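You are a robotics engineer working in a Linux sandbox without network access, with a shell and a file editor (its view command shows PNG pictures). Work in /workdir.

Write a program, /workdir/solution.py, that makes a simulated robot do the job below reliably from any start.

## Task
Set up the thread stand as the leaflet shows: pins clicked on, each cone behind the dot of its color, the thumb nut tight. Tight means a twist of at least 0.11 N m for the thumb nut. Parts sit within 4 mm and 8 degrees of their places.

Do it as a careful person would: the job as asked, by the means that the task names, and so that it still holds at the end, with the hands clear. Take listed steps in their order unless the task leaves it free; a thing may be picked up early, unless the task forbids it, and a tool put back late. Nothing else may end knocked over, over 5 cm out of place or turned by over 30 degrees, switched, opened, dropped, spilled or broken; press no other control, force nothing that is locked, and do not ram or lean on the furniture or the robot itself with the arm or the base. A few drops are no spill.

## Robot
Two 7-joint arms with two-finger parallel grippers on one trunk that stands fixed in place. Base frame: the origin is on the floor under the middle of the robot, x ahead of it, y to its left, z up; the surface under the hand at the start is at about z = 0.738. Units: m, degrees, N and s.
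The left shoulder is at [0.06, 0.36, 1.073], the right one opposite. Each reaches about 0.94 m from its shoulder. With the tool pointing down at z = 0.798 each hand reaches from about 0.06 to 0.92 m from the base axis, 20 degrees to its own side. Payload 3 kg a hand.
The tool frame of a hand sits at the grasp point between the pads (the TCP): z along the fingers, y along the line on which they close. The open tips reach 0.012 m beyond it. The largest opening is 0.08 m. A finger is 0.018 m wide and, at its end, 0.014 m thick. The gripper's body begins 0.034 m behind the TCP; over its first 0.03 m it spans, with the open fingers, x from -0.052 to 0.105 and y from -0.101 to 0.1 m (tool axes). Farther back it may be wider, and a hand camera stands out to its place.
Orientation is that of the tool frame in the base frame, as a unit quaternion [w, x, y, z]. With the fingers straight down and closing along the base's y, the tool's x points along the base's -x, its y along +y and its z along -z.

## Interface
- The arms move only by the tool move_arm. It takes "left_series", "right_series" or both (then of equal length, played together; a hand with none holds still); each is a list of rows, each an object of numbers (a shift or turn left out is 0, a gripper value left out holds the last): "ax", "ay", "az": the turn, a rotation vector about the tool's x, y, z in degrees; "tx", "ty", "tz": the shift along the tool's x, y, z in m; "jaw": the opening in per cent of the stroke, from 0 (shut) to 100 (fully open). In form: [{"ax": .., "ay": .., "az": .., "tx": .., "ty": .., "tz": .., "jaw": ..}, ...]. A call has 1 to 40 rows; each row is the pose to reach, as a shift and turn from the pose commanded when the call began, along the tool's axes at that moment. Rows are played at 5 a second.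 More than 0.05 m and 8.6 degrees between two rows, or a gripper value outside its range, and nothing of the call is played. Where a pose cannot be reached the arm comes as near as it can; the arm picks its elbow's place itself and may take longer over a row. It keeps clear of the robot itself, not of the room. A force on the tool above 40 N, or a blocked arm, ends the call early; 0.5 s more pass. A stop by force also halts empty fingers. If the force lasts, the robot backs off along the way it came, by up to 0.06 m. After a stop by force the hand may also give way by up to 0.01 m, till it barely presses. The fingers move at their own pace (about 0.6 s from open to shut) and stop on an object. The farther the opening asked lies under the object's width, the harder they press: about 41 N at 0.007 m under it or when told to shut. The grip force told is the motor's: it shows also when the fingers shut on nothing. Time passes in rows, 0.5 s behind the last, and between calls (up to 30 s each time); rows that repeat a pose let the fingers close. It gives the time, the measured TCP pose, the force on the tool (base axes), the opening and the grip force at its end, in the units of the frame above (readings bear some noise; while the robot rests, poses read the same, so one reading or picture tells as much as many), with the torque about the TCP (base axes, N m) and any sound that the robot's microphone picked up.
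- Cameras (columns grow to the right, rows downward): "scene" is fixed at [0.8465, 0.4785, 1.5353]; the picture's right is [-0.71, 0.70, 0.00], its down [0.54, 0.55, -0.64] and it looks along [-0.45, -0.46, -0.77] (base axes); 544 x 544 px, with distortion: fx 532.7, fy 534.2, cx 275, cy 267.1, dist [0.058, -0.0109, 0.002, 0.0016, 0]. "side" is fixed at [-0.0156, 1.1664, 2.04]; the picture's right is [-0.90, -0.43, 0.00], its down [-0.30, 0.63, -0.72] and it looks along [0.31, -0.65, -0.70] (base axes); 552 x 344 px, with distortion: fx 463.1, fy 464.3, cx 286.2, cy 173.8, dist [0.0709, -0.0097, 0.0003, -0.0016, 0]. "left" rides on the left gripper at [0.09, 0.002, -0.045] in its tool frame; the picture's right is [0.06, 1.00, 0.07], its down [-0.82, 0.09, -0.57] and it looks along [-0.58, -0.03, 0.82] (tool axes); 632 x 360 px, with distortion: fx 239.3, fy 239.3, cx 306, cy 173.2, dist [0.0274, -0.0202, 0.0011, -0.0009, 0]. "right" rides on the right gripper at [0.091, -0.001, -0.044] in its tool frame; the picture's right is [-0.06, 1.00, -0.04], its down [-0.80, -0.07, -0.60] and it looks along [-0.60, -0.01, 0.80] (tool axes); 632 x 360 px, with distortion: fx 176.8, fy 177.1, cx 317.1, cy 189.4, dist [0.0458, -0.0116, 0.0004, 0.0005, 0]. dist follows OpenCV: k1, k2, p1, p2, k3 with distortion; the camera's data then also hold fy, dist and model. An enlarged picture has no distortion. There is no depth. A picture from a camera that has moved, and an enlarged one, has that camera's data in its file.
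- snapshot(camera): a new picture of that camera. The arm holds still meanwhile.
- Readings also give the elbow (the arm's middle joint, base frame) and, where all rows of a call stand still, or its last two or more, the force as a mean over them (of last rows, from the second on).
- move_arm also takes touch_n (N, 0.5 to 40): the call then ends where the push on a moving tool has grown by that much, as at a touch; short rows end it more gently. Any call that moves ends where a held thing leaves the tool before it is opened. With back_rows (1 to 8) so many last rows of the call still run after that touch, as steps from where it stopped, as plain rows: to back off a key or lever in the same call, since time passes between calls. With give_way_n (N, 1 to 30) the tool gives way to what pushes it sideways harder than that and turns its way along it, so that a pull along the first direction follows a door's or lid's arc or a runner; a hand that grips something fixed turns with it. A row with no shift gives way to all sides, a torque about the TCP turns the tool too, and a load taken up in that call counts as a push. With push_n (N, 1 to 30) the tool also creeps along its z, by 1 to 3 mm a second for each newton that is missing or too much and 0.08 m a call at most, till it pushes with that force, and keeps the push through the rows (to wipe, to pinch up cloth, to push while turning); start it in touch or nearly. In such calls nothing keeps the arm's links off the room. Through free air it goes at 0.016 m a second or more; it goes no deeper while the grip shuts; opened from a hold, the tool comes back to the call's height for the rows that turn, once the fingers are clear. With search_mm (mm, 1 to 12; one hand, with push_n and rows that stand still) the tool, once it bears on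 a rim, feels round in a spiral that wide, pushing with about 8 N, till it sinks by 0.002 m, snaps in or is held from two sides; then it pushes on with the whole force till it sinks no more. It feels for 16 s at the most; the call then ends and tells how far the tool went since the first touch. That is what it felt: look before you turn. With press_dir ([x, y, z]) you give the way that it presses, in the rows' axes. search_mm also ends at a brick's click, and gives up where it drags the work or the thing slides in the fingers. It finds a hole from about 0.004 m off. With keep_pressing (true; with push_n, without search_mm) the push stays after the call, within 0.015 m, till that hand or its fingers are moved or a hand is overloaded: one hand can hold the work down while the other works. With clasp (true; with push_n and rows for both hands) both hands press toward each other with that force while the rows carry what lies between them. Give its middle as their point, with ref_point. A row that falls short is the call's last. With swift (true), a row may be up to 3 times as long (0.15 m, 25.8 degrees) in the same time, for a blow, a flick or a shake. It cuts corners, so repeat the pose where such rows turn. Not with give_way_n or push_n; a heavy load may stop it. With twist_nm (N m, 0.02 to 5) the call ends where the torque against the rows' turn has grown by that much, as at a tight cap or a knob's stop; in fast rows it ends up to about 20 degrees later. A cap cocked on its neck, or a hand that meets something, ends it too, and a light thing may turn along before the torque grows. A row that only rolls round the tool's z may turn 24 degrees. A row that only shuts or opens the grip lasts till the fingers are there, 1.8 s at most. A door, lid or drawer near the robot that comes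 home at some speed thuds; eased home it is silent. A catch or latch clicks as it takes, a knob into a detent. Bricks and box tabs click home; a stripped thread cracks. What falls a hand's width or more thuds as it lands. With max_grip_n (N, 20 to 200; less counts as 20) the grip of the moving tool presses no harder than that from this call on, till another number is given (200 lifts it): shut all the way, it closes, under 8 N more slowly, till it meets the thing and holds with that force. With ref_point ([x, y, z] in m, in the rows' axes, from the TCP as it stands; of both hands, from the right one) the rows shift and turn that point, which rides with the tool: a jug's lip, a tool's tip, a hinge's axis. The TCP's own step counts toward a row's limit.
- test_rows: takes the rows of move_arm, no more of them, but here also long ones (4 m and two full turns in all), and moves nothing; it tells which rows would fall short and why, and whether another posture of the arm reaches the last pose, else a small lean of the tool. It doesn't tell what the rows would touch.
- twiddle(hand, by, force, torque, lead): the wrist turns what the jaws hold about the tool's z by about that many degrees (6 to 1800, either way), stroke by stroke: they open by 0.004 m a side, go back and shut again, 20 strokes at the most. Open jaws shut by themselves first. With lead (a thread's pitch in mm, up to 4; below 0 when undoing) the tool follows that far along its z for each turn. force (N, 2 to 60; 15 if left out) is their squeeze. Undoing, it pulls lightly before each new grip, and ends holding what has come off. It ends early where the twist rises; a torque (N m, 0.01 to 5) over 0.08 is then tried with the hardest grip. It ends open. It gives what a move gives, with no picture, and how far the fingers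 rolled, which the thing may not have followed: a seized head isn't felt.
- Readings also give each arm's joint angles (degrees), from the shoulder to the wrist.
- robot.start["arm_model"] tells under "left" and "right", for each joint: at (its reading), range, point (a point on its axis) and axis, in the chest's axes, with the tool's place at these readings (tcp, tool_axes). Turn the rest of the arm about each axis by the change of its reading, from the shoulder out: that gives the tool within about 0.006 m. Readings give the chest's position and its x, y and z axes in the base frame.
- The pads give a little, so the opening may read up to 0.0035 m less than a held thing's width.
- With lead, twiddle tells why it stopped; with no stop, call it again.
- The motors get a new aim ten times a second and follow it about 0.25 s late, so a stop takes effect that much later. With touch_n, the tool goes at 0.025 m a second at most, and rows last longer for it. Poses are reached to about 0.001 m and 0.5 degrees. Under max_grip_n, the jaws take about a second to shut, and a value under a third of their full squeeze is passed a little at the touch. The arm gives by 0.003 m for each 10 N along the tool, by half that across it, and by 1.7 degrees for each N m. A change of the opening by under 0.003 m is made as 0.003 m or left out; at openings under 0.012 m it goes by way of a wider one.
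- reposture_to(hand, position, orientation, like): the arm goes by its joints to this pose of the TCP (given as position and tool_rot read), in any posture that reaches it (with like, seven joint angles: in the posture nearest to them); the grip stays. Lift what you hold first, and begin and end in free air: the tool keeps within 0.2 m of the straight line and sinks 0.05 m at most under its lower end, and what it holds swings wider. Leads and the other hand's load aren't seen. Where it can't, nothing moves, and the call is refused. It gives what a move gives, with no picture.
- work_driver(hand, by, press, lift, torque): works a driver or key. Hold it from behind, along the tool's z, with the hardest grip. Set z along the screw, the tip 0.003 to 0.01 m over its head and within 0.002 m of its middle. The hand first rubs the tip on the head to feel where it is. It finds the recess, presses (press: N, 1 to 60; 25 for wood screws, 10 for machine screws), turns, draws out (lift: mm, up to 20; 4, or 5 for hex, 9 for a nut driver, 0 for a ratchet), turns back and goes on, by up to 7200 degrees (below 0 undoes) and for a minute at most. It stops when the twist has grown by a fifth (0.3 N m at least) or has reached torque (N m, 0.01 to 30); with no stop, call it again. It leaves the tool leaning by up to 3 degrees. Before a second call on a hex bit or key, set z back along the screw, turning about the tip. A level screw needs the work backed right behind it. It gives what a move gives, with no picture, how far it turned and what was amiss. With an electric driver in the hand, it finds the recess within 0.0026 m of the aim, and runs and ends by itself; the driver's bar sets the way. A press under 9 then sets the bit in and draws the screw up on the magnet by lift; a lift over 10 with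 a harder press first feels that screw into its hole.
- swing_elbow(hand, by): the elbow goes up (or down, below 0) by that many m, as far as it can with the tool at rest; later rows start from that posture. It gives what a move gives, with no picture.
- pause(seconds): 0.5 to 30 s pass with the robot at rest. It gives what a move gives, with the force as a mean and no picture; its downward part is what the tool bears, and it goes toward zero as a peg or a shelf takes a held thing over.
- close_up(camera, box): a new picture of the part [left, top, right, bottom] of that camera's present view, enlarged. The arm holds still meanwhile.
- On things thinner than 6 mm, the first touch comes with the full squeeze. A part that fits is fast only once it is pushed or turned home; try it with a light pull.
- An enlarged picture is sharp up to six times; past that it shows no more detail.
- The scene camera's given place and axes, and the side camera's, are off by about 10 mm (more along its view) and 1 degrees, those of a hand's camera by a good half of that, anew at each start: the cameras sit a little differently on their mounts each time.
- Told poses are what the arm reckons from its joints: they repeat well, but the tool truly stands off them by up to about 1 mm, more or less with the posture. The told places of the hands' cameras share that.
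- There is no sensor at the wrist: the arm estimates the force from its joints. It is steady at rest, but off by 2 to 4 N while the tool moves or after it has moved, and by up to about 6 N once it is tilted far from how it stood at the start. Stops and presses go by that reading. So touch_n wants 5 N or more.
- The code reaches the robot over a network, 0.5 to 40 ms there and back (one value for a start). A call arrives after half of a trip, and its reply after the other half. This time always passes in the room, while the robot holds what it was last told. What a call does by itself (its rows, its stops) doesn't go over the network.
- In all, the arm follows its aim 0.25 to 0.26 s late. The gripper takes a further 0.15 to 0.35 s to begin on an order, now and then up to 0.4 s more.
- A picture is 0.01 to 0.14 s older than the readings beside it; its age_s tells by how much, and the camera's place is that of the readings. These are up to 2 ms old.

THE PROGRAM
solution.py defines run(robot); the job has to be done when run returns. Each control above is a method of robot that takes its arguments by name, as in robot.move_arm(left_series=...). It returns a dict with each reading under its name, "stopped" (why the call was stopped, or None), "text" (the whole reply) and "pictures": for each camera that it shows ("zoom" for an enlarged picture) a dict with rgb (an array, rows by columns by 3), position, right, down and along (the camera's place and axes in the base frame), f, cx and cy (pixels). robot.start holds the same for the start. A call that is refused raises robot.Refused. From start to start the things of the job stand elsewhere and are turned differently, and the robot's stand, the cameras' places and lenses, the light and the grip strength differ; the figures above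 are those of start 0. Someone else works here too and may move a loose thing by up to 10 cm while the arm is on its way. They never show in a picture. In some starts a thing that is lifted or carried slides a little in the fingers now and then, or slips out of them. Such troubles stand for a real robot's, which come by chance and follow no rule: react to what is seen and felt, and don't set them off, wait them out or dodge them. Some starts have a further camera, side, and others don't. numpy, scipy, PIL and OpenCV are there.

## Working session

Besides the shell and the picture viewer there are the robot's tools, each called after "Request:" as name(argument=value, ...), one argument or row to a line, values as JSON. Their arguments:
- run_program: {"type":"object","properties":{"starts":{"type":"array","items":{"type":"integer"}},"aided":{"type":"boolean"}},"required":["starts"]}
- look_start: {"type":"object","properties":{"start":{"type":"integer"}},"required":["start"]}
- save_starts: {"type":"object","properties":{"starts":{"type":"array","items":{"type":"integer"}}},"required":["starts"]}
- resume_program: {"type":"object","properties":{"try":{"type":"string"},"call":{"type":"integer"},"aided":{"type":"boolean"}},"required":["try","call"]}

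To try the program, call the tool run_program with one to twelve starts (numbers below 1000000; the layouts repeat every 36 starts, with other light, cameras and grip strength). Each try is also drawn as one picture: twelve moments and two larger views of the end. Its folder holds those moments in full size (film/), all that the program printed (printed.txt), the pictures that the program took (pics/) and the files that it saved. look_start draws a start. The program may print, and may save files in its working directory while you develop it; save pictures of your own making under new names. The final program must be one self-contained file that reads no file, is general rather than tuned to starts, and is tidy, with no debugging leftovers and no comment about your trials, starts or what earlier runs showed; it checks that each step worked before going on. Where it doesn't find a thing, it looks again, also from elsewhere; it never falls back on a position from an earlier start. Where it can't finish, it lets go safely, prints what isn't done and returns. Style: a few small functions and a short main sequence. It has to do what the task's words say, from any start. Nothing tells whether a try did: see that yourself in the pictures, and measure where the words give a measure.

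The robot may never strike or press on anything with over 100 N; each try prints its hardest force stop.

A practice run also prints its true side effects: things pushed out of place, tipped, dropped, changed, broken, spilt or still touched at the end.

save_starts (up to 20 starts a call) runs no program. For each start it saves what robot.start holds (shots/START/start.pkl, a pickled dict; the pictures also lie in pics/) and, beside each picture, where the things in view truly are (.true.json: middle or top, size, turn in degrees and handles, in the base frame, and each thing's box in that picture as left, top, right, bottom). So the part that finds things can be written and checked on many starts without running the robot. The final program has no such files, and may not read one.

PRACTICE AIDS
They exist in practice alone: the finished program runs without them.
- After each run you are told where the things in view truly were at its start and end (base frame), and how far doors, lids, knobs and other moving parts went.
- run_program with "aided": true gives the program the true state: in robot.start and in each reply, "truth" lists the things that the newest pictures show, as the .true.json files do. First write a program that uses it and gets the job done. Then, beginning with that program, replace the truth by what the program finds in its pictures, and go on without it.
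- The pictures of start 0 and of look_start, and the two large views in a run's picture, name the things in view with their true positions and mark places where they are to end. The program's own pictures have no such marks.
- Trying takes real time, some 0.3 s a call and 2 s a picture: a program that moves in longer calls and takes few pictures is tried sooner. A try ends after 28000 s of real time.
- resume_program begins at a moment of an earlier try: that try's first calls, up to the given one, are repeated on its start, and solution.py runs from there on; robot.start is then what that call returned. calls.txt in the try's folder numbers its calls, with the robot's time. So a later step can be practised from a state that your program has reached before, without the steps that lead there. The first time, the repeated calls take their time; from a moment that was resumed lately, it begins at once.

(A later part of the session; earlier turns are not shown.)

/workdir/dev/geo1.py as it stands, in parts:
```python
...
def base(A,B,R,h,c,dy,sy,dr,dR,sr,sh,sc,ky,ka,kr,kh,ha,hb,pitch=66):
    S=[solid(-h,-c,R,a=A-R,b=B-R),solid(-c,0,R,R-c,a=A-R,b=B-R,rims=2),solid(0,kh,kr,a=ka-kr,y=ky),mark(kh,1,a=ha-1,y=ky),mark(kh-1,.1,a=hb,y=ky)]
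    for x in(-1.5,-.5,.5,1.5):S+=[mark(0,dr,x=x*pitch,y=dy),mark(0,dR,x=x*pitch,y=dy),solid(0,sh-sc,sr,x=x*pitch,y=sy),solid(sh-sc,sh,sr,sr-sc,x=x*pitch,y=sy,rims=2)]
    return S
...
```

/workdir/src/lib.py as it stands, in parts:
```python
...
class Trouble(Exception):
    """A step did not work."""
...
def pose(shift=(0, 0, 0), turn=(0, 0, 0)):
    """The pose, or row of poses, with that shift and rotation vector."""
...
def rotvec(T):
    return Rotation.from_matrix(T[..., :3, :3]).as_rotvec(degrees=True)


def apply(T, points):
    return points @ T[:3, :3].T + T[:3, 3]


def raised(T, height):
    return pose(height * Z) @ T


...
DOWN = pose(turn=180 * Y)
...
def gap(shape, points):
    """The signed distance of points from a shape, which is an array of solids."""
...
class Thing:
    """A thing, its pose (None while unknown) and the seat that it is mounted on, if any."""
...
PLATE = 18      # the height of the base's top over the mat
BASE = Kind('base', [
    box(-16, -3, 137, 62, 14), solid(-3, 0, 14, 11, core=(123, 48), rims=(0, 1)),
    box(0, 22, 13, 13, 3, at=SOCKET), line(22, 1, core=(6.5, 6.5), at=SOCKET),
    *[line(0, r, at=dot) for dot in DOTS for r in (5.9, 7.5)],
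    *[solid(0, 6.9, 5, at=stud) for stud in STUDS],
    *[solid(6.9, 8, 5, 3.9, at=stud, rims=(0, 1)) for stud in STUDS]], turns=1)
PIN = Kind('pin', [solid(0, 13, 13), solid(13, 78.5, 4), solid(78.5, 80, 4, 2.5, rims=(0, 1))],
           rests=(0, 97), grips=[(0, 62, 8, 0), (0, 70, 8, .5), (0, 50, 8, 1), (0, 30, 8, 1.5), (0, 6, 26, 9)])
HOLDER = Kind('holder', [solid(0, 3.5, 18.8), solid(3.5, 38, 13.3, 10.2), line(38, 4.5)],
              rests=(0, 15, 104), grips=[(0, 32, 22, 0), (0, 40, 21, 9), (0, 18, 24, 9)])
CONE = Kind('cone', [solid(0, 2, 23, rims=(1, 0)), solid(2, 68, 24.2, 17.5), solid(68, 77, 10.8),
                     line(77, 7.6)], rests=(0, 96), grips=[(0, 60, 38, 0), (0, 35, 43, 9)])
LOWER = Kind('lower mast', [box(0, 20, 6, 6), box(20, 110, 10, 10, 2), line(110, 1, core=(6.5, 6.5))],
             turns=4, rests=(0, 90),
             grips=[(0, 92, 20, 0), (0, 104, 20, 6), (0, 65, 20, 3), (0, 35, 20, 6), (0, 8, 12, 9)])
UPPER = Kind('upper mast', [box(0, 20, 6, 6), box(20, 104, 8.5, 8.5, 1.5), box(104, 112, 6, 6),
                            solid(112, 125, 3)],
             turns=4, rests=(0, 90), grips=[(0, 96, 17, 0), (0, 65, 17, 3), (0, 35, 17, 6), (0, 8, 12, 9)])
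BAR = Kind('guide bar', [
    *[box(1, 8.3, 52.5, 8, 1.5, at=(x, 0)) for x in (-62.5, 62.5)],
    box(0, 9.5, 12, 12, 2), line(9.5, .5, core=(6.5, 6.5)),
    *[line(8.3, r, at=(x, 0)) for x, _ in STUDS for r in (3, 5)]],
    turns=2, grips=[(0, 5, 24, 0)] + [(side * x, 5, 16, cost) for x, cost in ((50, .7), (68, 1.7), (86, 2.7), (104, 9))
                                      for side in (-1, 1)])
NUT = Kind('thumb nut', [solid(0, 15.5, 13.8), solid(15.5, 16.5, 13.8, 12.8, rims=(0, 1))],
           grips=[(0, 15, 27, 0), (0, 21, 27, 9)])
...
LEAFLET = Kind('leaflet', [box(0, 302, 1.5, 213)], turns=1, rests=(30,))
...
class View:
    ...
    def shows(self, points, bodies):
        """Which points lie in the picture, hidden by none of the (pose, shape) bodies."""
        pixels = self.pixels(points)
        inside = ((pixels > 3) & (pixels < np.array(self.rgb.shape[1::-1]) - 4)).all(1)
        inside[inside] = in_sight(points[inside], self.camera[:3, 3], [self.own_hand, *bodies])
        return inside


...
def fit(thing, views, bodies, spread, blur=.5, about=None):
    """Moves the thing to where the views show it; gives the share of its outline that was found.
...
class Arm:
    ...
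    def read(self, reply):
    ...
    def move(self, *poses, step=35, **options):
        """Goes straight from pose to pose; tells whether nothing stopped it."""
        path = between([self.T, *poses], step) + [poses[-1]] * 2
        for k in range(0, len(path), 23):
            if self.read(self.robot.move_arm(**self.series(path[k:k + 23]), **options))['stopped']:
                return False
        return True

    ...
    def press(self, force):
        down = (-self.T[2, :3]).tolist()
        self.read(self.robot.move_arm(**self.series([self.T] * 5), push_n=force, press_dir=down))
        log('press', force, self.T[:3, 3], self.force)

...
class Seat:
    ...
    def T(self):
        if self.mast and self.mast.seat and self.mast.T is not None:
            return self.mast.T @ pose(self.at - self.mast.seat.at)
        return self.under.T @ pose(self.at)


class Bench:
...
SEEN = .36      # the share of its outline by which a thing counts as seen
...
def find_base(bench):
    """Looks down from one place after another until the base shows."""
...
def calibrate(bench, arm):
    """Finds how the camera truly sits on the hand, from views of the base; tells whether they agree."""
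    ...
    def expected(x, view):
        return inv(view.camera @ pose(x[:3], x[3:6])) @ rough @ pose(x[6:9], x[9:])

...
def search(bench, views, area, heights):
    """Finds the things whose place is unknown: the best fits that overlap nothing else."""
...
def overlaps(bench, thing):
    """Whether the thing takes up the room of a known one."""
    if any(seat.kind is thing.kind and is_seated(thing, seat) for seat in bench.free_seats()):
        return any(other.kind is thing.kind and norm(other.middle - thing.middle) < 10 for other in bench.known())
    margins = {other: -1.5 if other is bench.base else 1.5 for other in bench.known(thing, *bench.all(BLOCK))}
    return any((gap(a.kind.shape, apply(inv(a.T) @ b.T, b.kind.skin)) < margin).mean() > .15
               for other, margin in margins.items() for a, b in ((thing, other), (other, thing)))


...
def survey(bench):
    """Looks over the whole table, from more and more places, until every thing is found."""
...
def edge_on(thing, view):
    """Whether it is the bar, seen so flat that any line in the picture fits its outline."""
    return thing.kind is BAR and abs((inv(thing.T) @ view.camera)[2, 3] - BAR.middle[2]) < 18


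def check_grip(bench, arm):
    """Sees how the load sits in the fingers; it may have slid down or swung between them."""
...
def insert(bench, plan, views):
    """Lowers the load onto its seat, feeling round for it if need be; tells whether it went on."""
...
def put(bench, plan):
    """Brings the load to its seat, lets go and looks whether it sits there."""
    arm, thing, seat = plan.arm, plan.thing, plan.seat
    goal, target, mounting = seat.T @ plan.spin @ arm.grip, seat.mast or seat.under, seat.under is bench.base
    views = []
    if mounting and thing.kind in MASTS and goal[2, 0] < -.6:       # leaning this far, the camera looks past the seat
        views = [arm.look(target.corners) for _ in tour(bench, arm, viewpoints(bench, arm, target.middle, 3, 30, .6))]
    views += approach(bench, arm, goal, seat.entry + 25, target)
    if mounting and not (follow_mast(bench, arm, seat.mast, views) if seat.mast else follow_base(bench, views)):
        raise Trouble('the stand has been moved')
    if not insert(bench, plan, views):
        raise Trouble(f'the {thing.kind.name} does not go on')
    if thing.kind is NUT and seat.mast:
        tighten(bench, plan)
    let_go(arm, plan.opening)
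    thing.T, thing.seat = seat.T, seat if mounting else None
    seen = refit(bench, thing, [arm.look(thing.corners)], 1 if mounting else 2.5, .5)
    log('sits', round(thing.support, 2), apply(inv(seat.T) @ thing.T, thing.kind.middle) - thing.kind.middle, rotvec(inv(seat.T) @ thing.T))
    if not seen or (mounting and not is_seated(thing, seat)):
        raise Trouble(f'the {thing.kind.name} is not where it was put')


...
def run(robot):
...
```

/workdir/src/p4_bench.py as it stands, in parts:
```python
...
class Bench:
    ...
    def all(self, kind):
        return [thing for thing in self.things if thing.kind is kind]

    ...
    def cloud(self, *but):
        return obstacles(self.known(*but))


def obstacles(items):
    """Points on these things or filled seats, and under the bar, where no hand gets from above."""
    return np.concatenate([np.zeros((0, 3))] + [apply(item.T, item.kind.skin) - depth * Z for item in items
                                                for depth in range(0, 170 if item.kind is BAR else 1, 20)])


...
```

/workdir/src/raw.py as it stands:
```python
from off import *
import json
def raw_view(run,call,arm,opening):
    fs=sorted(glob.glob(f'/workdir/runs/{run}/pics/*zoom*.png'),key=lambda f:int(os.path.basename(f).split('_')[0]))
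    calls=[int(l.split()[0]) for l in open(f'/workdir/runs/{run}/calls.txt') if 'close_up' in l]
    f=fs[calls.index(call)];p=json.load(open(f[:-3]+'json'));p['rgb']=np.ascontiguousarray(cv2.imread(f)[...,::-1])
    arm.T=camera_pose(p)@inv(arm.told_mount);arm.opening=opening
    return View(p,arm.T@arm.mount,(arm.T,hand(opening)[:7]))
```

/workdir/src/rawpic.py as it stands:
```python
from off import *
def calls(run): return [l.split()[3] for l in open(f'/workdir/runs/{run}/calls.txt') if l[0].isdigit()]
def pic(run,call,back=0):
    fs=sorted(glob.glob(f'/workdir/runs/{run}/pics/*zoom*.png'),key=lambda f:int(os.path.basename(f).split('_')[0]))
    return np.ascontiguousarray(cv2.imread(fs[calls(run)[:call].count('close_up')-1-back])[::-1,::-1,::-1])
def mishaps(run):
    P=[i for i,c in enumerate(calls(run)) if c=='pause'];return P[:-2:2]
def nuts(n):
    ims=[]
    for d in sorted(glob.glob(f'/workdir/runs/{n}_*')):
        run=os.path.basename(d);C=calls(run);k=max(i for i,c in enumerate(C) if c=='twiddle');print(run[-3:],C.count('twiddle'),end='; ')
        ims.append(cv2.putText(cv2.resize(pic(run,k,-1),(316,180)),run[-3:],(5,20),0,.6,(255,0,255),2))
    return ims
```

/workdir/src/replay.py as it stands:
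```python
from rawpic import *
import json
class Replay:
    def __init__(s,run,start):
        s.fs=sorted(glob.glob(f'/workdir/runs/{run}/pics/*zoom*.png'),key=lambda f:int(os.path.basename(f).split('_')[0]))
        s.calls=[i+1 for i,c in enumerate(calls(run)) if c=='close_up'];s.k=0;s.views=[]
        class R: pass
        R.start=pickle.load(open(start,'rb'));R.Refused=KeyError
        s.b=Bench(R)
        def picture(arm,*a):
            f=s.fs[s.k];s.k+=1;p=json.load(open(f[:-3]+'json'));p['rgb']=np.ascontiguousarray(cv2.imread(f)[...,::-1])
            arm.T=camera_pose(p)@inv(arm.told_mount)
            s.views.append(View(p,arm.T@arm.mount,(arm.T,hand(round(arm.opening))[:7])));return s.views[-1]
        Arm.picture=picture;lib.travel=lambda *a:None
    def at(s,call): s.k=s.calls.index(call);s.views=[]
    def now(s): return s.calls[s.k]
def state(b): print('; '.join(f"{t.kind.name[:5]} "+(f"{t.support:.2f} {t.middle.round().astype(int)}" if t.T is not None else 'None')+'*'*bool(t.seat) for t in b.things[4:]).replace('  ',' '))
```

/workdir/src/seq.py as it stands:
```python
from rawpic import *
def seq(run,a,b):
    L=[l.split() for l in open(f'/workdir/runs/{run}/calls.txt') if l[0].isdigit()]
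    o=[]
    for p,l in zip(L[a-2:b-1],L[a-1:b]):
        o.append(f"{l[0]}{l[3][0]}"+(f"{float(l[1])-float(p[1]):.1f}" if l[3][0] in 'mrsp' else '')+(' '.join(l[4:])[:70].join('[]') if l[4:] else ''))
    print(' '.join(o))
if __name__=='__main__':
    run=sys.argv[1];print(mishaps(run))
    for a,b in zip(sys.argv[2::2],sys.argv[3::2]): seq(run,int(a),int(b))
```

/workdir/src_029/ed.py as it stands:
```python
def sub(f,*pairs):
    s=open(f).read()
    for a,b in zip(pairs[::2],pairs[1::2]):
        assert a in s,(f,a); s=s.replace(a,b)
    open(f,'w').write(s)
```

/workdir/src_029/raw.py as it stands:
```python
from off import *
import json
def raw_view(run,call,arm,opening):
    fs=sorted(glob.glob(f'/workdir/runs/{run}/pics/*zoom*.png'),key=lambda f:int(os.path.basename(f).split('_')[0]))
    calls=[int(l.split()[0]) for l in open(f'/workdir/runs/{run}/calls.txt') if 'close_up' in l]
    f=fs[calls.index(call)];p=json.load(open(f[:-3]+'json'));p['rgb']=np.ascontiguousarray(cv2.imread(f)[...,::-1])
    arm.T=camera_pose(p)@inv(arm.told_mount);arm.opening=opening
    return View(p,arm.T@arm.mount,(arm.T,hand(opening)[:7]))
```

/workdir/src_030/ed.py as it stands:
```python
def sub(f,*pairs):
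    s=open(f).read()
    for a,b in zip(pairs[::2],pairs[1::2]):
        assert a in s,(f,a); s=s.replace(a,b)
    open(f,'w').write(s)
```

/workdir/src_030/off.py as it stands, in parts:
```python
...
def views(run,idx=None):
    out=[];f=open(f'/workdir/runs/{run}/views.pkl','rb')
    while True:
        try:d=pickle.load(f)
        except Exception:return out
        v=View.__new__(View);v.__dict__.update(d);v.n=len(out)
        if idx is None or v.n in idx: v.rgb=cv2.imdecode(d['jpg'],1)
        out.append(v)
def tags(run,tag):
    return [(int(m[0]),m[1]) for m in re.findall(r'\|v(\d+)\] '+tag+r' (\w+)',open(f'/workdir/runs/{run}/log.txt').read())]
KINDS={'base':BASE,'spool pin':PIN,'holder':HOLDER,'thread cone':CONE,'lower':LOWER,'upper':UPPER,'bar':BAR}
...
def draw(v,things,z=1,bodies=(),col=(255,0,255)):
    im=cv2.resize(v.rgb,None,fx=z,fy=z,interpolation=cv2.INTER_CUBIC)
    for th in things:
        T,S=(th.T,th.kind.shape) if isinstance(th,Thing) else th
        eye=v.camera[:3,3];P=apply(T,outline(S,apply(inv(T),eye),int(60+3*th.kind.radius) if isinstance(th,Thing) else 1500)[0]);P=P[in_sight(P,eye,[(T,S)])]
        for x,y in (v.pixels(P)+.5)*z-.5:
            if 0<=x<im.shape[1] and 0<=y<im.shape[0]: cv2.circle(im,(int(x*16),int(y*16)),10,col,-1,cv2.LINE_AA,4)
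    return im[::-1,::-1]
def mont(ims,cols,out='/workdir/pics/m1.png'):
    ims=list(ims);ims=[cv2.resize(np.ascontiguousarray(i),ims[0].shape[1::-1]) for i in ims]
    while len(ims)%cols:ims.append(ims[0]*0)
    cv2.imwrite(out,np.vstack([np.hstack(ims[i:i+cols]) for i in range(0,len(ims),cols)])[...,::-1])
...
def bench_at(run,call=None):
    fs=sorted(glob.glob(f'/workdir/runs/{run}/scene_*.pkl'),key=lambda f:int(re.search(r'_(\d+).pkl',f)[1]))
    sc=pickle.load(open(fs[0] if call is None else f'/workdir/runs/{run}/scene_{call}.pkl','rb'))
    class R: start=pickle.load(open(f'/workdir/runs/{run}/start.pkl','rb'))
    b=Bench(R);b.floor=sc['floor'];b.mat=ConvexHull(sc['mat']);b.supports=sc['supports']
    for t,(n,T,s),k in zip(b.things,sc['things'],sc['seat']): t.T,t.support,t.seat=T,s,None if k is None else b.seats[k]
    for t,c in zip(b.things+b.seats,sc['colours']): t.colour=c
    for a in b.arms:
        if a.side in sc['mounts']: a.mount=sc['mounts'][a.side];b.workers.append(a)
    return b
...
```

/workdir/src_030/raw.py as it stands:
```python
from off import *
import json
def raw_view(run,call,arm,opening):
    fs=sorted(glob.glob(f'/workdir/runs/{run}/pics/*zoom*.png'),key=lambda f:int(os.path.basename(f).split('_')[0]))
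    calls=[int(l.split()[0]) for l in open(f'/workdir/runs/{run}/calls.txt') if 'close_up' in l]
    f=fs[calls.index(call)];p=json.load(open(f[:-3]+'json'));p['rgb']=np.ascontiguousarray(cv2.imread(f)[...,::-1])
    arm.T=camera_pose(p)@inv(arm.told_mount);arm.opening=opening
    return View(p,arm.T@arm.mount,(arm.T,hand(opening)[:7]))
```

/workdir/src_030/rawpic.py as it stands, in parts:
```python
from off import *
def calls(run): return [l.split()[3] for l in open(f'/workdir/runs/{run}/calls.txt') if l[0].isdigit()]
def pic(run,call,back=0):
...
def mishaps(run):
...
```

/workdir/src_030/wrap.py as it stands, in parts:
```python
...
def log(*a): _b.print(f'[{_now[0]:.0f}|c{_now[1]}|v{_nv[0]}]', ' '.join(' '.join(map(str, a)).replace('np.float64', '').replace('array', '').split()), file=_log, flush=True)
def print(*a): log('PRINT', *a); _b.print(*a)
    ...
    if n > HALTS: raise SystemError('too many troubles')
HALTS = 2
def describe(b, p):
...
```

View /workdir/pics/m1.png

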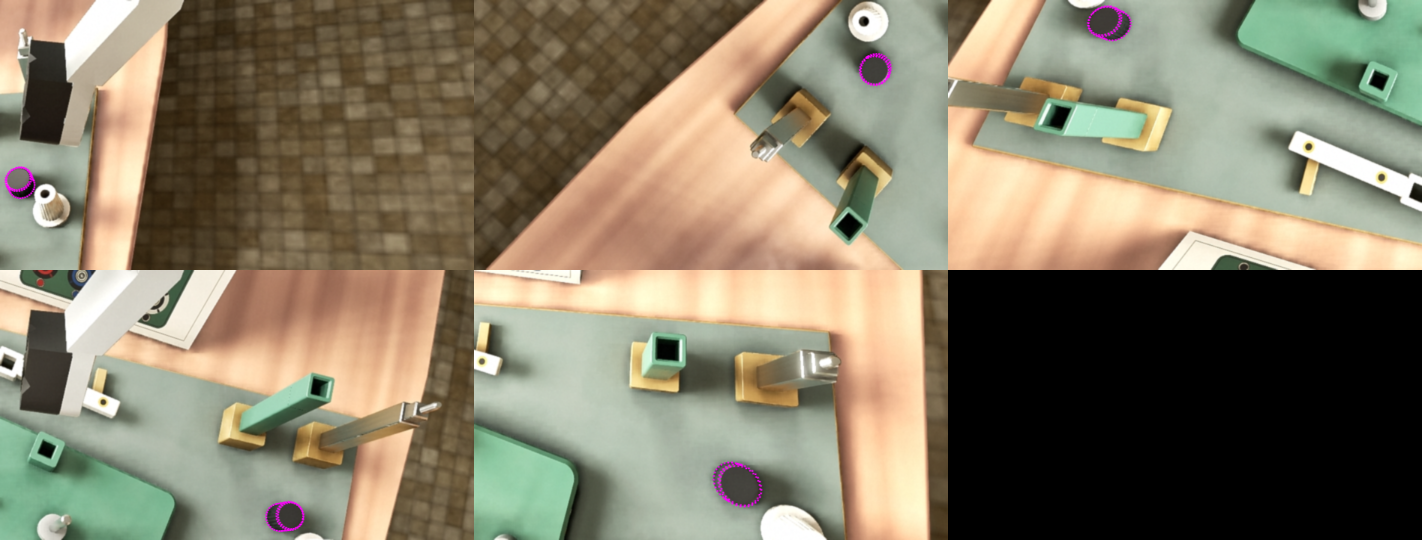

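```bash
cd /workdir/src && cat > b2.py <<'E'
from replay import *
r=Replay('031_start262','/workdir/runs/034_start262/start.pkl');b=r.b
vp=lib.viewpoints
find_base(b);print(r.now(),calibrate(b,b.arms[0]),r.now())
lib.viewpoints=lambda *a:vp(*a)[:3 if a[-1]<0 else 4]
print(calibrate(b,b.arms[1]),r.now());lib.viewpoints=vp
b.workers=b.arms
r.at(75);survey(b);print(r.now());state(b)
b.mat = ConvexHull(b.cloud(*b.all(LEAFLET))[:, :2])
pickle.dump(([t.T for t in b.things],[a.mount for a in b.arms],b.floor),open('/tmp/s262.pkl','wb'))
nut,=b.all(NUT)
V=[v for v in r.views if v.shows(nut.corners,[]).all()]
mont([cv2.resize(draw(v,[nut]),(474,270)) for v in V[:6]],3)
E
python b2.py; python seq.py 031_start262 100 150 | tail -1;python seq.py 031_start262 300 436 | tail -1
```

```text
9 True 44
True 84
132
pin 0.70 [391 394 788]; holde 0.62 [398 325 767]; cone 0.76 [503 556 786]; pin 0.68 [362 257 757]; holde 0.61 [497  5 768]; cone 0.73 [613 507 786]; pin 0.64 [357 162 757]; holde 0.58 [338 90 768]; cone 0.70 [559 633 786]; pin 0.61 [403 469 757]; holde 0.55 [320 23 768]; cone 0.65 [479 614 786]; lower 0.72 [613 87 805]; upper 0.60 [603  7 812]; guide 0.66 [646 327 761]; thumb 0.75 [601 401 755]
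100t 101m2.7 102s1.0 103c 104c 105c 106c 107t 108m5.1 109m0.9 110c 111c 112c 113c 114t 115m3.3 116s1.0 117c 118c 119c 120c 121t 122m5.1 123m0.9 124c 125c 126c 127c 128m31.5 129t 130m2.8 131s0.9 132c 133m1.7 134c 135m4.3 136m1.3 137m3.2 138c 139t 140m2.3 141c 142m1.7 143c 144c 145m3.0 146m2.2 147m1.6 148m1.5 149m1.5 150m1.6
300m1.8 301c 302m4.1 303m1.1 304m3.3 305c 306t 307m5.2 308m4.9 309c 310m1.8 311c 312c 313m3.0 314m1.8 315m1.5 316m1.6 317m1.5 318m1.5 319m1.2 320m1.9 321c 322m6.1 323t 324m5.1 325m4.7 326c 327m1.7 328c 329m4.3 330m1.1 331m3.3 332c 333t 334m5.2 335m4.5 336s1.8 337c 338m1.8 339c 340c 341m2.9 342m4.5 343m1.0 344m1.9 345c 346m5.3 347t 348m5.1 349m5.2 350m0.9 351c 352m1.8 353c 354m3.8 355m1.1 356m3.2 357c 358t 359m5.1 360m5.2 361m1.3 362c 363m1.7 364c 365c 366m2.9 367m4.5 368m1.2 369m2.1 370c 371m5.0 372t 373m5.1 374c 375m1.8 376c 377m3.8 378m1.2 379m3.3 380c 381t 382m2.7 383c 384m1.7 385c 386c 387m2.9 388m4.6 389m1.1 390m2.1 391c 392m5.2 393t 394m2.3 395c 396m1.7 397c 398m3.9 399m1.1 400m3.4 401c 402t 403m2.5 404c 405m1.8 406c 407c 408m2.8 409m4.5 410m1.0 411m2.1 412c 413m4.6 414t 415m3.2 416c 417m1.7 418c 419m4.0 420m1.7 421m3.3 422c 423t 424m5.2 425m2.5 426c 427m1.7 428c 429c 430m2.9 431m4.8 432m1.1 433m2.1 434c 435m5.1 436t
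```

View /workdir/pics/m1.png

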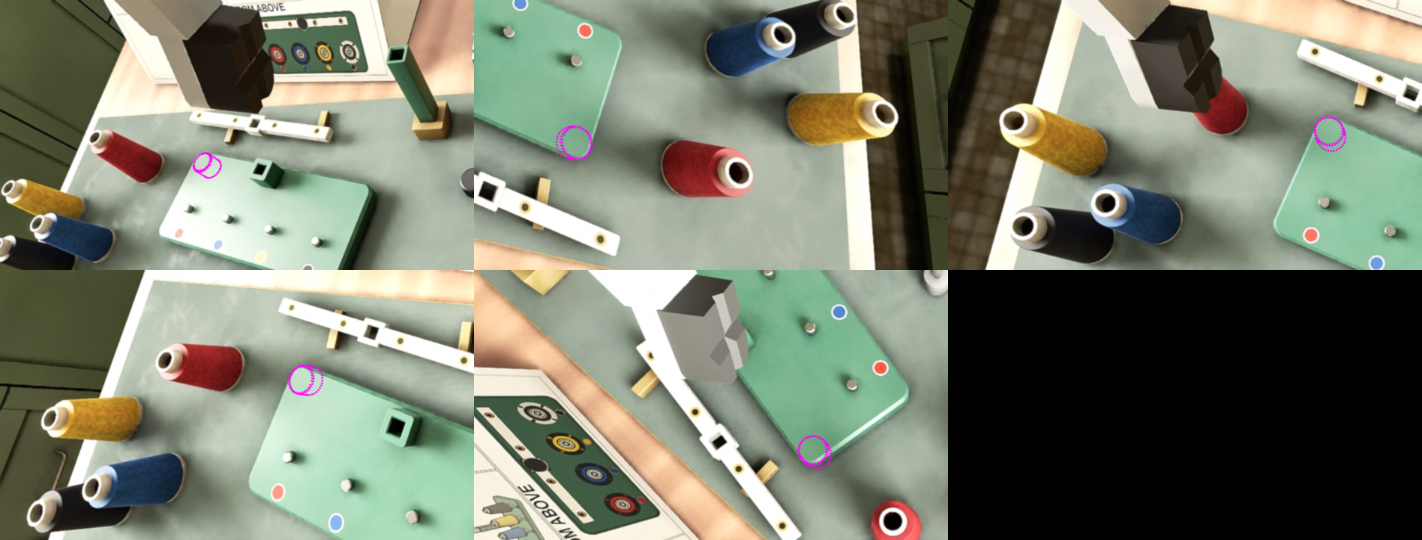

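```bash
cd /workdir/src && python - <<'E'
from ed import sub
sub('p5_find.py',"""    margins = {other""","""    if gap(BASE.shape, apply(inv(bench.base.T), thing.middle)) < 2:
        return True
    margins = {other""")
E
export LC_ALL=C; cat p[0-9]*.py > lib.py; nproc
cat > b3.py <<'E'
from off import *
cv2.setNumThreads(1)
def one(run):
    L=open(f'/workdir/runs/{run}/log.txt').read()
    m=re.search(r'\|v(\d+)\] survey',L)
    if not m or int(m[1])<45 or not glob.glob(f'/workdir/runs/{run}/scene_*'): return
    n=int(m[1]);V=views(run,range(n-32,n))[n-32:n]
    b=bench_at(run);b.mat=None
    for t in b.things[1:]: t.T=None
    area = raised(b.base.T, -PLATE) @ pose(turn=Z * 180 * (b.base.T[0, 1] < 0))
    G=[];old=lib.refit
    def rf(bench,t,*a):
        r=old(bench,t,*a);G.append(t);return r
    lib.refit=rf;search(b,V,area,[0]);lib.refit=old
    o=[]
    for k in (PIN,HOLDER,CONE,LOWER,UPPER,BAR,NUT):
        real=min(t.support if t.T is not None else 0 for t in b.all(k))
        ph=next((g for g in sorted(G,key=lambda g:-g.support) if g.kind is k and not overlaps(b,g)),None)
        if ph and (ph.support>real-.2 or ph.support>.36): o.append(f"{k.name[:4]} {real:.2f}/{ph.support:.2f}@{apply(inv(b.base.T),ph.middle).round().astype(int)}".replace('  ',' '))
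    print(run[9:],*o,flush=True)
for r in sys.argv[1:]:
    try: one(r)
    except Exception as e: print(r,'ERR',e)
E
python - <<'E' > /tmp/runs.txt
import glob,os,re
seen={}
for f in sorted(glob.glob('/workdir/runs/0*/views.pkl')):
    d=os.path.dirname(f);r=os.path.basename(d)
    if int(r[:3])>=14 and os.path.exists(d+'/log.txt'):
        m=re.search(r'\|v(\d+)\] survey',open(d+'/log.txt').read())
        if m and int(m[1])>45: seen[r[9:]]=r
print(' '.join(list(seen.values())[::2]));print(' '.join(list(seen.values())[1::2]))
E
wc -w /tmp/runs.txt; export OMP_NUM_THREADS=1 OPENBLAS_NUM_THREADS=1
nohup python b3.py $(sed -n 1p /tmp/runs.txt) > /tmp/a.txt 2>&1 &
nohup python b3.py $(sed -n 2p /tmp/runs.txt) > /tmp/b.txt 2>&1 &
sleep 5; cat ../runs/02[3-8]*/log.txt ../runs/034*/log.txt | grep -oP '\] grip \[\(\K[0-9.]+(?=\)\])' | sort -n | awk '{a[NR]=$1} END{print NR; for(i=1;i<=25;i++) printf "%s ",a[i]; print "...",a[int(NR/10)],a[int(NR/2)]}'
```

```text
2
55 /tmp/runs.txt
211
0.56 0.58 0.58 0.58 0.6 0.61 0.62 0.62 0.63 0.63 0.63 0.64 0.64 0.65 0.65 0.65 0.65 0.66 0.66 0.66 0.66 0.66 0.67 0.67 0.67 ... 0.66 0.74
```

```bash
cd /workdir/src && cat > b4.py <<'E'
from raw import *
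run='031_start266';b=bench_at('034_start266');snug=(.7,.7,.7,.5,1.5,.5)
res=[]
for arm in b.workers:
  v=raw_view(run,213,arm,7)
  for lean in (45,55,72,85):
    t=Thing(PIN,arm.T@inv(pose([0,0,62])@DOWN@pose(turn=-lean*Y)))
    fit(t,[v],[],(4,.5,4,.5,8,.5),1,arm.T);fit(t,[v],[],snug,.4,arm.T);res.append((t.support,lean,arm,inv(t.T)@arm.T))
s,lean,arm,G=max(res,key=lambda r:r[0]);print(s,lean,arm.side,G[:3,3],np.degrees(np.arccos(-G[2,2])))
ims=[]
for c in (220,230,250,280):
    v=raw_view(run,c,arm,7)
    t=Thing(PIN,arm.T@inv(G));o=[round(fit(t,[v],[],snug,.4,arm.T),2)];best=t
    for sunk,swung in ((0,0),(9,0),(18,0),(4,18),(4,-18),(4,36),(4,-36),(4,54),(4,-54)):
        g=Thing(PIN,raised(arm.T@pose(turn=swung*Y),-sunk)@inv(G))
        fit(g,[v],[],(4,.5,4,.5,8,.5),1,arm.T);fit(g,[v],[],snug,.4,arm.T);o.append(f'{swung}:{g.support:.2f}({rotvec(inv(arm.T)@g.T@G)[1]:.0f})')
        if g.support>best.support:best=g
    print(c,*o);ims.append(cv2.resize(draw(v,[best]),(474,270)))
mont(ims[:3],3)
E
python b4.py
```

```text
0.7851004002001778 85 right [-9.5  -0.15 60.65] 59.32199428630041
220 0.23 0:0.50(7) 0:0.49(7) 0:0.52(7) 18:0.45(27) -18:0.53(-53) 36:0.43(34) -36:0.43(-56) 54:0.36(55) -54:0.40(-59)
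230 0.21 0:0.32(-7) 0:0.51(15) 0:0.44(14) 18:0.51(15) -18:0.56(-58) 36:0.25(9) -36:0.62(-58) 54:0.33(42) -54:0.36(-57)
250 0.2 0:0.39(-35) 0:0.52(15) 0:0.26(-10) 18:0.52(15) -18:0.40(-37) 36:0.43(38) -36:0.64(-58) 54:0.17(56) -54:0.39(-57)
280 0.21 0:0.39(-37) 0:0.45(13) 0:0.24(-11) 18:0.51(15) -18:0.39(-38) 36:0.43(40) -36:0.64(-58) 54:0.44(40) -54:0.38(-57)
```

View /workdir/pics/m1.png

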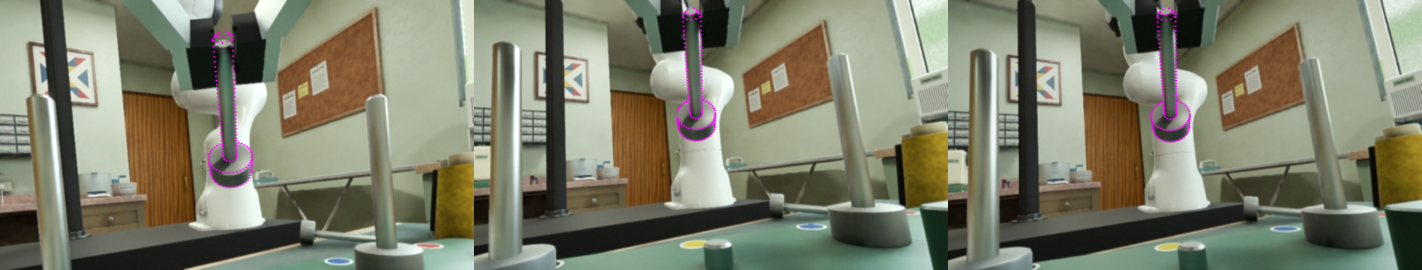

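```bash
cd /workdir/src && grep -l check_grip *.py; cat t9.py | head -40; sed -n 1,12p p7_job.py; sed -n 41,60p p7_job.py; sed -n 90,132p p7_job.py
```

```text
g.py
lib.py
p7_job.py
from drop import *
for lean in (-60,-45,-30,30,45,55):
    T=pose([0,0,15])@DOWN@pose(turn=lean*Y); print(lean,T[2,0].round(2),lowest(hand(38)[:6],T[None]),lowest(hand(38)[6:],T[None]),clearance(hand(38),T,NUT.skin))
for seed in (62,55):
    b,t,name=scenario(seed);W=list(grips(b,t,b.cloud(t)))
    print(name,[desc(w)+f'z{w.grip[2,3]:.0f}' for w in sorted(W,key=lambda w:w.cost)][:60:2])
# ---------------------------------------------------------------- handling a part

NUDGES = [(0, 0), (1.3, 0), (-1.3, 0), (0, 1.3), (0, -1.3), (2.6, 0), (-2.6, 0)]     # across and along the jaws
# How far a load may have sunk and swung in the fingers, and how much better it must then fit the picture.
SLIDES = [(0, 0, .06), (9, 0, .1), (18, 0, .15), (4, 18, .25), (4, -18, .25)]


def is_seated(thing, seat):
    if thing.T is None:
        return False
    off = inv(seat.T) @ thing.T
    slack = 4 + seat.entry * Z * (thing.kind is NUT)
def check_grip(bench, arm):
    """Sees how the load sits in the fingers; it may have slid down or swung between them."""
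    thing, bodies, snug = arm.load, bench.bodies(arm.load), (.7, .7, .7, .5, 1.5, .5)
    view = arm.look(np.r_[thing.corners, thing.corners - 12 * Z])
    if arm.opening < 3:
        raise Trouble(f'the {thing.kind.name} slipped out of the fingers')
    best = Thing(thing.kind, arm.T @ inv(arm.grip))
    fit(best, [view], bodies, snug, .4, arm.T)
    for sunk, swung, margin in SLIDES:
        guess = Thing(thing.kind, raised(arm.T @ pose(turn=swung * Y), -sunk) @ inv(arm.grip))
        fit(guess, [view], bodies, (4, .5, 4, .5, 8, .5), 1, arm.T)
        if fit(guess, [view], bodies, snug, .4, arm.T) > max(best.support + margin, .5) and not edge_on(guess, view):
            best = guess
    log('grip', [round(best.support, 2)], (inv(arm.T) @ best.T @ arm.grip)[:3, 3], rotvec(inv(arm.T) @ best.T @ arm.grip), arm.opening)
    if best.support > SEEN / 2:
        thing.T, arm.grip = best.T, inv(best.T) @ arm.T


def square_to_block(bench, mast, views):
    """Plans on the mast turned toward the middle of its play, as it wedges in its block at the end of it."""
        raise Trouble(f'the {thing.kind.name} did not come up')
    check_grip(bench, arm)


def click(arm):
    """Presses the held pin down, harder and harder; tells whether it was heard to snap on."""
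    for force in (8, 15, 24, 30):
        if not arm.snaps:
            arm.press(force)
    if not arm.snaps:
        arm.move(raised(arm.T, -1.7))
    arm.press(2)
    return arm.snaps > 0


def pin_lean(bench, seat, views):
    """How far aside the tip of this seat's pin stands; a pin has some play on its stud."""
    pin = min(bench.all(PIN), key=lambda pin: norm(pin.seat.at - seat.at))
    pin.T = pin.seat.T
    seen = fit(pin, views, bench.bodies(pin), (1.5, 1.5, .3, 2, 2, 1), .4) > SEEN
    log('lean', round(pin.support, 2), apply(pin.T - pin.seat.T, 80 * Z))
    return apply(pin.T - pin.seat.T, 80 * Z) * (X + Y) * seen


def insert(bench, plan, views):
    """Lowers the load onto its seat, feeling round for it if need be; tells whether it went on."""
    arm, seat = plan.arm, plan.seat
    arm.snaps, mounting = 0, seat.under is bench.base
    sideways, rim = np.array([unit(np.cross(arm.T[:3, 1], Z)), arm.T[:3, 1]]), 9
    aside = pose(pin_lean(bench, seat, views)) if mounting and seat.kind is HOLDER else pose()
    for nudge in pose(NUDGES @ sideways):
        check_grip(bench, arm)
        goal = nudge @ seat.T @ plan.spin @ arm.grip
        lower(arm, aside @ raised(goal, seat.entry + 6))
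        left = lower(arm, aside @ raised(goal, .7 * seat.entry + 4), raised(goal, seat.drop))
        if mounting and seat.kind is PIN:
            rim = max(rim, min(left, 13))
            if left < rim - 1.7 and click(arm):
                return True
        elif left < (6 if mounting else 13):
            return True
        arm.move(aside @ raised(goal, max(seat.entry, left) + 12), step=8)
    return False
```

```bash
cd /workdir/src && python - <<'E'
from ed import sub
sub('p7_job.py',
"""SLIDES = [(0, 0, .06), (9, 0, .1), (18, 0, .15), (4, 18, .25), (4, -18, .25)]
""","""SLIDES = [(0, 0, .06), (9, 0, .1), (18, 0, .15),
          *[(4, side * swung, margin) for swung, margin in ((18, .25), (36, .3), (54, .3)) for side in (-1, 1)]]
""",
'''    """Sees how the load sits in the fingers; it may have slid down or swung between them."""''',
'''    """Sees how the load sits in the fingers, where it may have slid or swung; tells whether it was seen."""''',
"""    best = Thing(thing.kind, arm.T @ inv(arm.grip))
    fit(best, [view], bodies, snug, .4, arm.T)
""","""    expected = Thing(thing.kind, arm.T @ inv(arm.grip))
    ranks = {expected: fit(expected, [view], bodies, snug, .4, arm.T)}
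""",
"""        if fit(guess, [view], bodies, snug, .4, arm.T) > max(best.support + margin, .5) and not edge_on(guess, view):
            best = guess
""","""        if fit(guess, [view], bodies, snug, .4, arm.T) > max(ranks[expected] + margin, .5) and not edge_on(guess, view):
            ranks[guess] = guess.support - margin / 3
    best = max(ranks, key=ranks.get)
""",
"""log('grip', [round(best.support, 2)],""","""log('grip', [round(best.support, 2), round(expected.support, 2)],""",
"""        thing.T, arm.grip = best.T, inv(best.T) @ arm.T
""","""        thing.T, arm.grip = best.T, inv(best.T) @ arm.T
    if norm(rotvec(inv(expected.T) @ best.T)) > 22:
        raise Trouble(f'the {thing.kind.name} has swung in the fingers')
    return best.support > SEEN
""",
"""        check_grip(bench, arm)
        goal = nudge""","""        if not check_grip(bench, arm) and mounting:
            break
        goal = nudge""",
"""def click(arm):
    \"\"\"Presses the held pin down, harder and harder; tells whether it was heard to snap on.\"\"\"
    for force in (8, 15, 24, 30):
        if not arm.snaps:
            arm.press(force)
    if not arm.snaps:
        arm.move(raised(arm.T, -1.7))
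    arm.press(2)
    return arm.snaps > 0
""","""def click(arm, seat):
    \"\"\"Presses the held pin down, harder and harder while it bears; tells whether it was heard to snap on.\"\"\"
    for force in (8, 15, 24, 30):
        if not arm.snaps:
            arm.press(force)
            log('press', force, (arm.load.T - seat.T)[2, 3].round(1), arm.snaps)
        if not arm.snaps and arm.load.T[2, 3] < seat.T[2, 3] - 6:
            return False
    if not arm.snaps:
        arm.move(raised(arm.T, -1.7))
    arm.press(2)
    return arm.snaps > 0
""",
"click(arm):\n                return","click(arm, seat):\n                return",
"""    if not insert(bench, plan, views):
""","""    if not insert(bench, plan, views):
        bench.blocked = np.r_[bench.blocked, obstacles([seat])]
""")
import re,glob
for f in glob.glob('*.py'):
    if f=='lib.py':continue
    s=open(f).read();t=re.sub(r'\b(b|bench|self)\.supports\b',r'\1.blocked',s)
    if t!=s: open(f,'w').write(t)
sub('p4_bench.py',"self.mat = self.blocked = None     # the area where parts may be set down; the rests of the bar in it","self.mat = self.blocked = None      # the area where parts may be set down; points in it where they may not")
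E
export LC_ALL=C; cat p[0-9]*.py > lib.py; grep -n "blocked" lib.py; cat /tmp/a.txt /tmp/b.txt
```

```text
574:        self.mat = self.blocked = None      # the area where parts may be set down; points in it where they may not
867:    bench.blocked = obstacles(thing for thing in bench.known() if thing.kind is BAR)
960:    apart = KDTree(np.r_[bench.cloud(thing), bench.blocked][:, :2]).query(prints, distance_upper_bound=80)[0]
1190:        bench.blocked = np.r_[bench.blocked, obstacles([seat])]
1 uppe 0.39/0.23@[ 87 -239  -9]
12
4
11
2 hold 0.49/0.33@[343 -80 -3]
```

```bash
cd /workdir/src && python - <<'E'
import glob,re
R=[]
for f in sorted(glob.glob('../runs/0[12]*/log.txt')):
    k=None
    for l in open(f):
        if 'PLAN' in l: k=l.split('PLAN ')[1].split()[0]
        m=re.search(r'\] grip \[\(+([0-9.]+)\)',l)
        if m and int(f[8:11])>=14: R.append((float(m[1]),k,f[8:20].split('/')[0], max(map(float,re.findall(r'\(([01]\.[0-9]+)\)',l)))))
R.sort();print(len(R));print(R[:25])
E
```

```text
2264
[(0.13, 'guide', '021_start19', 0.16), (0.14, 'guide', '021_start19', 0.16), (0.23, 'pin', '022_start18', 0.38), (0.25, 'guide', '016_start12', 0.35), (0.26, 'guide', '022_start14', 0.64), (0.28, 'guide', '016_start12', 0.34), (0.28, 'guide', '016_start12', 0.42), (0.3, 'holder', '016_start23', 0.7), (0.31, 'guide', '016_start12', 0.38), (0.31, 'pin', '027_start241', 0.34), (0.32, 'pin', '022_start18', 0.77), (0.33, 'pin', '016_start11', 0.75), (0.35, 'holder', '024_start107', 0.75), (0.38, 'guide', '016_start12', 0.43), (0.38, 'guide', '016_start12', 0.7), (0.39, 'lower', '024_start101', 0.87), (0.4, 'pin', '023_start33', 0.83), (0.4, 'pin', '027_start241', 0.4), (0.42, 'lower', '024_start101', 0.5), (0.43, 'cone', '022_start21', 0.74), (0.43, 'holder', '016_start23',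 0.62), (0.47, 'cone', '016_start6', 0.6), (0.51, 'guide', '023_start27', 0.57), (0.51, 'holder', '022_start18', 0.7), (0.51, 'pin', '014_start4', 0.74)]
```

```bash
cd /workdir/src && python - <<'E'
from ed import sub
sub('p7_job.py',"return best.support > SEEN\n","return best.support > .75 * SEEN\n","seat.T[2, 3] - 6:","seat.T[2, 3] - 8:")
sub('wrap.py',"HALTS = 2","HALTS = 4")
E
../build.sh wrap.py && awk 'length>120 && !/log\(/{print FILENAME": "FNR": "length}' p[0-9]*.py; cat rep.py; python -m pyflakes lib.py 2>/dev/null | grep -v "'log'" | head
```

```text
import sys,re,glob
for d in sorted(glob.glob(f'/workdir/runs/{sys.argv[1]}_start*'),key=lambda d:int(d.split('start')[-1])):
    if len(sys.argv)>2 and d.split('start')[-1] not in sys.argv[2:]: continue
    L=open(d+'/log.txt').read().split('\n'); print('==',d.split('/')[-1],L[-2],'relays',sum('PLAN' in l and 'spot' in l for l in L), 'repost',sum('reposture' in l for l in L),
      'min',{k:min([float(m) for m in re.findall(r'\] '+k+r' ([\d.]+)','\n'.join(L))] or [0]) for k in('sight','base','mast','sits','nut','straight')})
    plan='';n=0
    for l in L:
        if 'PLAN' in l or 'cpu' in l:
            if n>2: n>3 and print('  tries',n-1,plan[:70])
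            plan=l;n=0
        n+='] grip [' in l
        if 'Not done' in l: pass
        elif 'PRINT' in l: print('  ',re.sub(r'grip.*cost','',plan)[:75],'=>',l.split('PRINT')[1][-90:].replace('; looking again',''))
        elif ('STOP' in l and 'as was asked' not in l and 'rose to the torque' not in l) or ('heard' in l and 'snap' not in l): 'left the tool' in l or 'STOP' not in l or print('    ',l[:130])
        elif '] straight' in l: print('    ',l.split(']',1)[1])
```

```bash
cd /workdir; cat /tmp/a.txt /tmp/b.txt | tr '\n' ';'; pgrep -f b3.py | wc -l; ls runs | tail -4; tail -8 solution.py; grep -n "def click" -A14 solution.py
```

```text
1 uppe 0.39/0.23@[ 87 -239  -9];12;4;23;6;10;16;20;0 pin 0.44/0.31@[ 365 -139  -8];15;18;22 pin 0.51/0.31@[-346 -144  -6];24;26;11;2 hold 0.49/0.33@[343 -80 -3];9 hold 0.40/0.25@[110 297 -3];5 lowe 0.66/0.40@[-486 -71  -8];7;13;19;8;14 uppe 0.41/0.29@[ 278 -128  44];17;21;3;25;27 hold 0.42/0.31@[-343 -16  -3] uppe 0.46/0.35@[-402 -33  45];2
033_start271
034_start262
034_start266
034_start271
    a = np.degrees(np.arccos(np.clip(-p.grip[2, 2], -1, 1))) * np.sign(p.grip[2, 0])
    return f"{p.thing.kind.name} {p.thing.middle.round()} {p.arm.side} lean {a:.0f} grip {p.grip[:3, 3].round(1)} open {p.opening} cost {p.cost:.0f} -> {p.seat.at if p.seat.under is b.base else ('spot', p.seat.T[:3, 3].round())}"
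_run = run
def run(robot):
    _pk.dump(robot.start, open('start.pkl', 'wb'))
    try: _run(_Robot(robot))
    except Exception: print(_tb.format_exc()[-400:])
    log('cpu', round(_t.process_time()))
1097:def click(arm, seat):
1098-    """Presses the held pin down, harder and harder while it bears; tells whether it was heard to snap on."""
1099-    for force in (8, 15, 24, 30):
1100-        if not arm.snaps:
1101-            arm.press(force)
1102-            log('press', force, (arm.load.T - seat.T)[2, 3].round(1), arm.snaps)
1103-        if not arm.snaps and arm.load.T[2, 3] < seat.T[2, 3] - 8:
1104-            return False
1105-    if not arm.snaps:
1106-        arm.move(raised(arm.T, -1.7))
1107-    arm.press(2)
1108-    return arm.snaps > 0
1109-
1110-
1111-def pin_lean(bench, seat, views):
```

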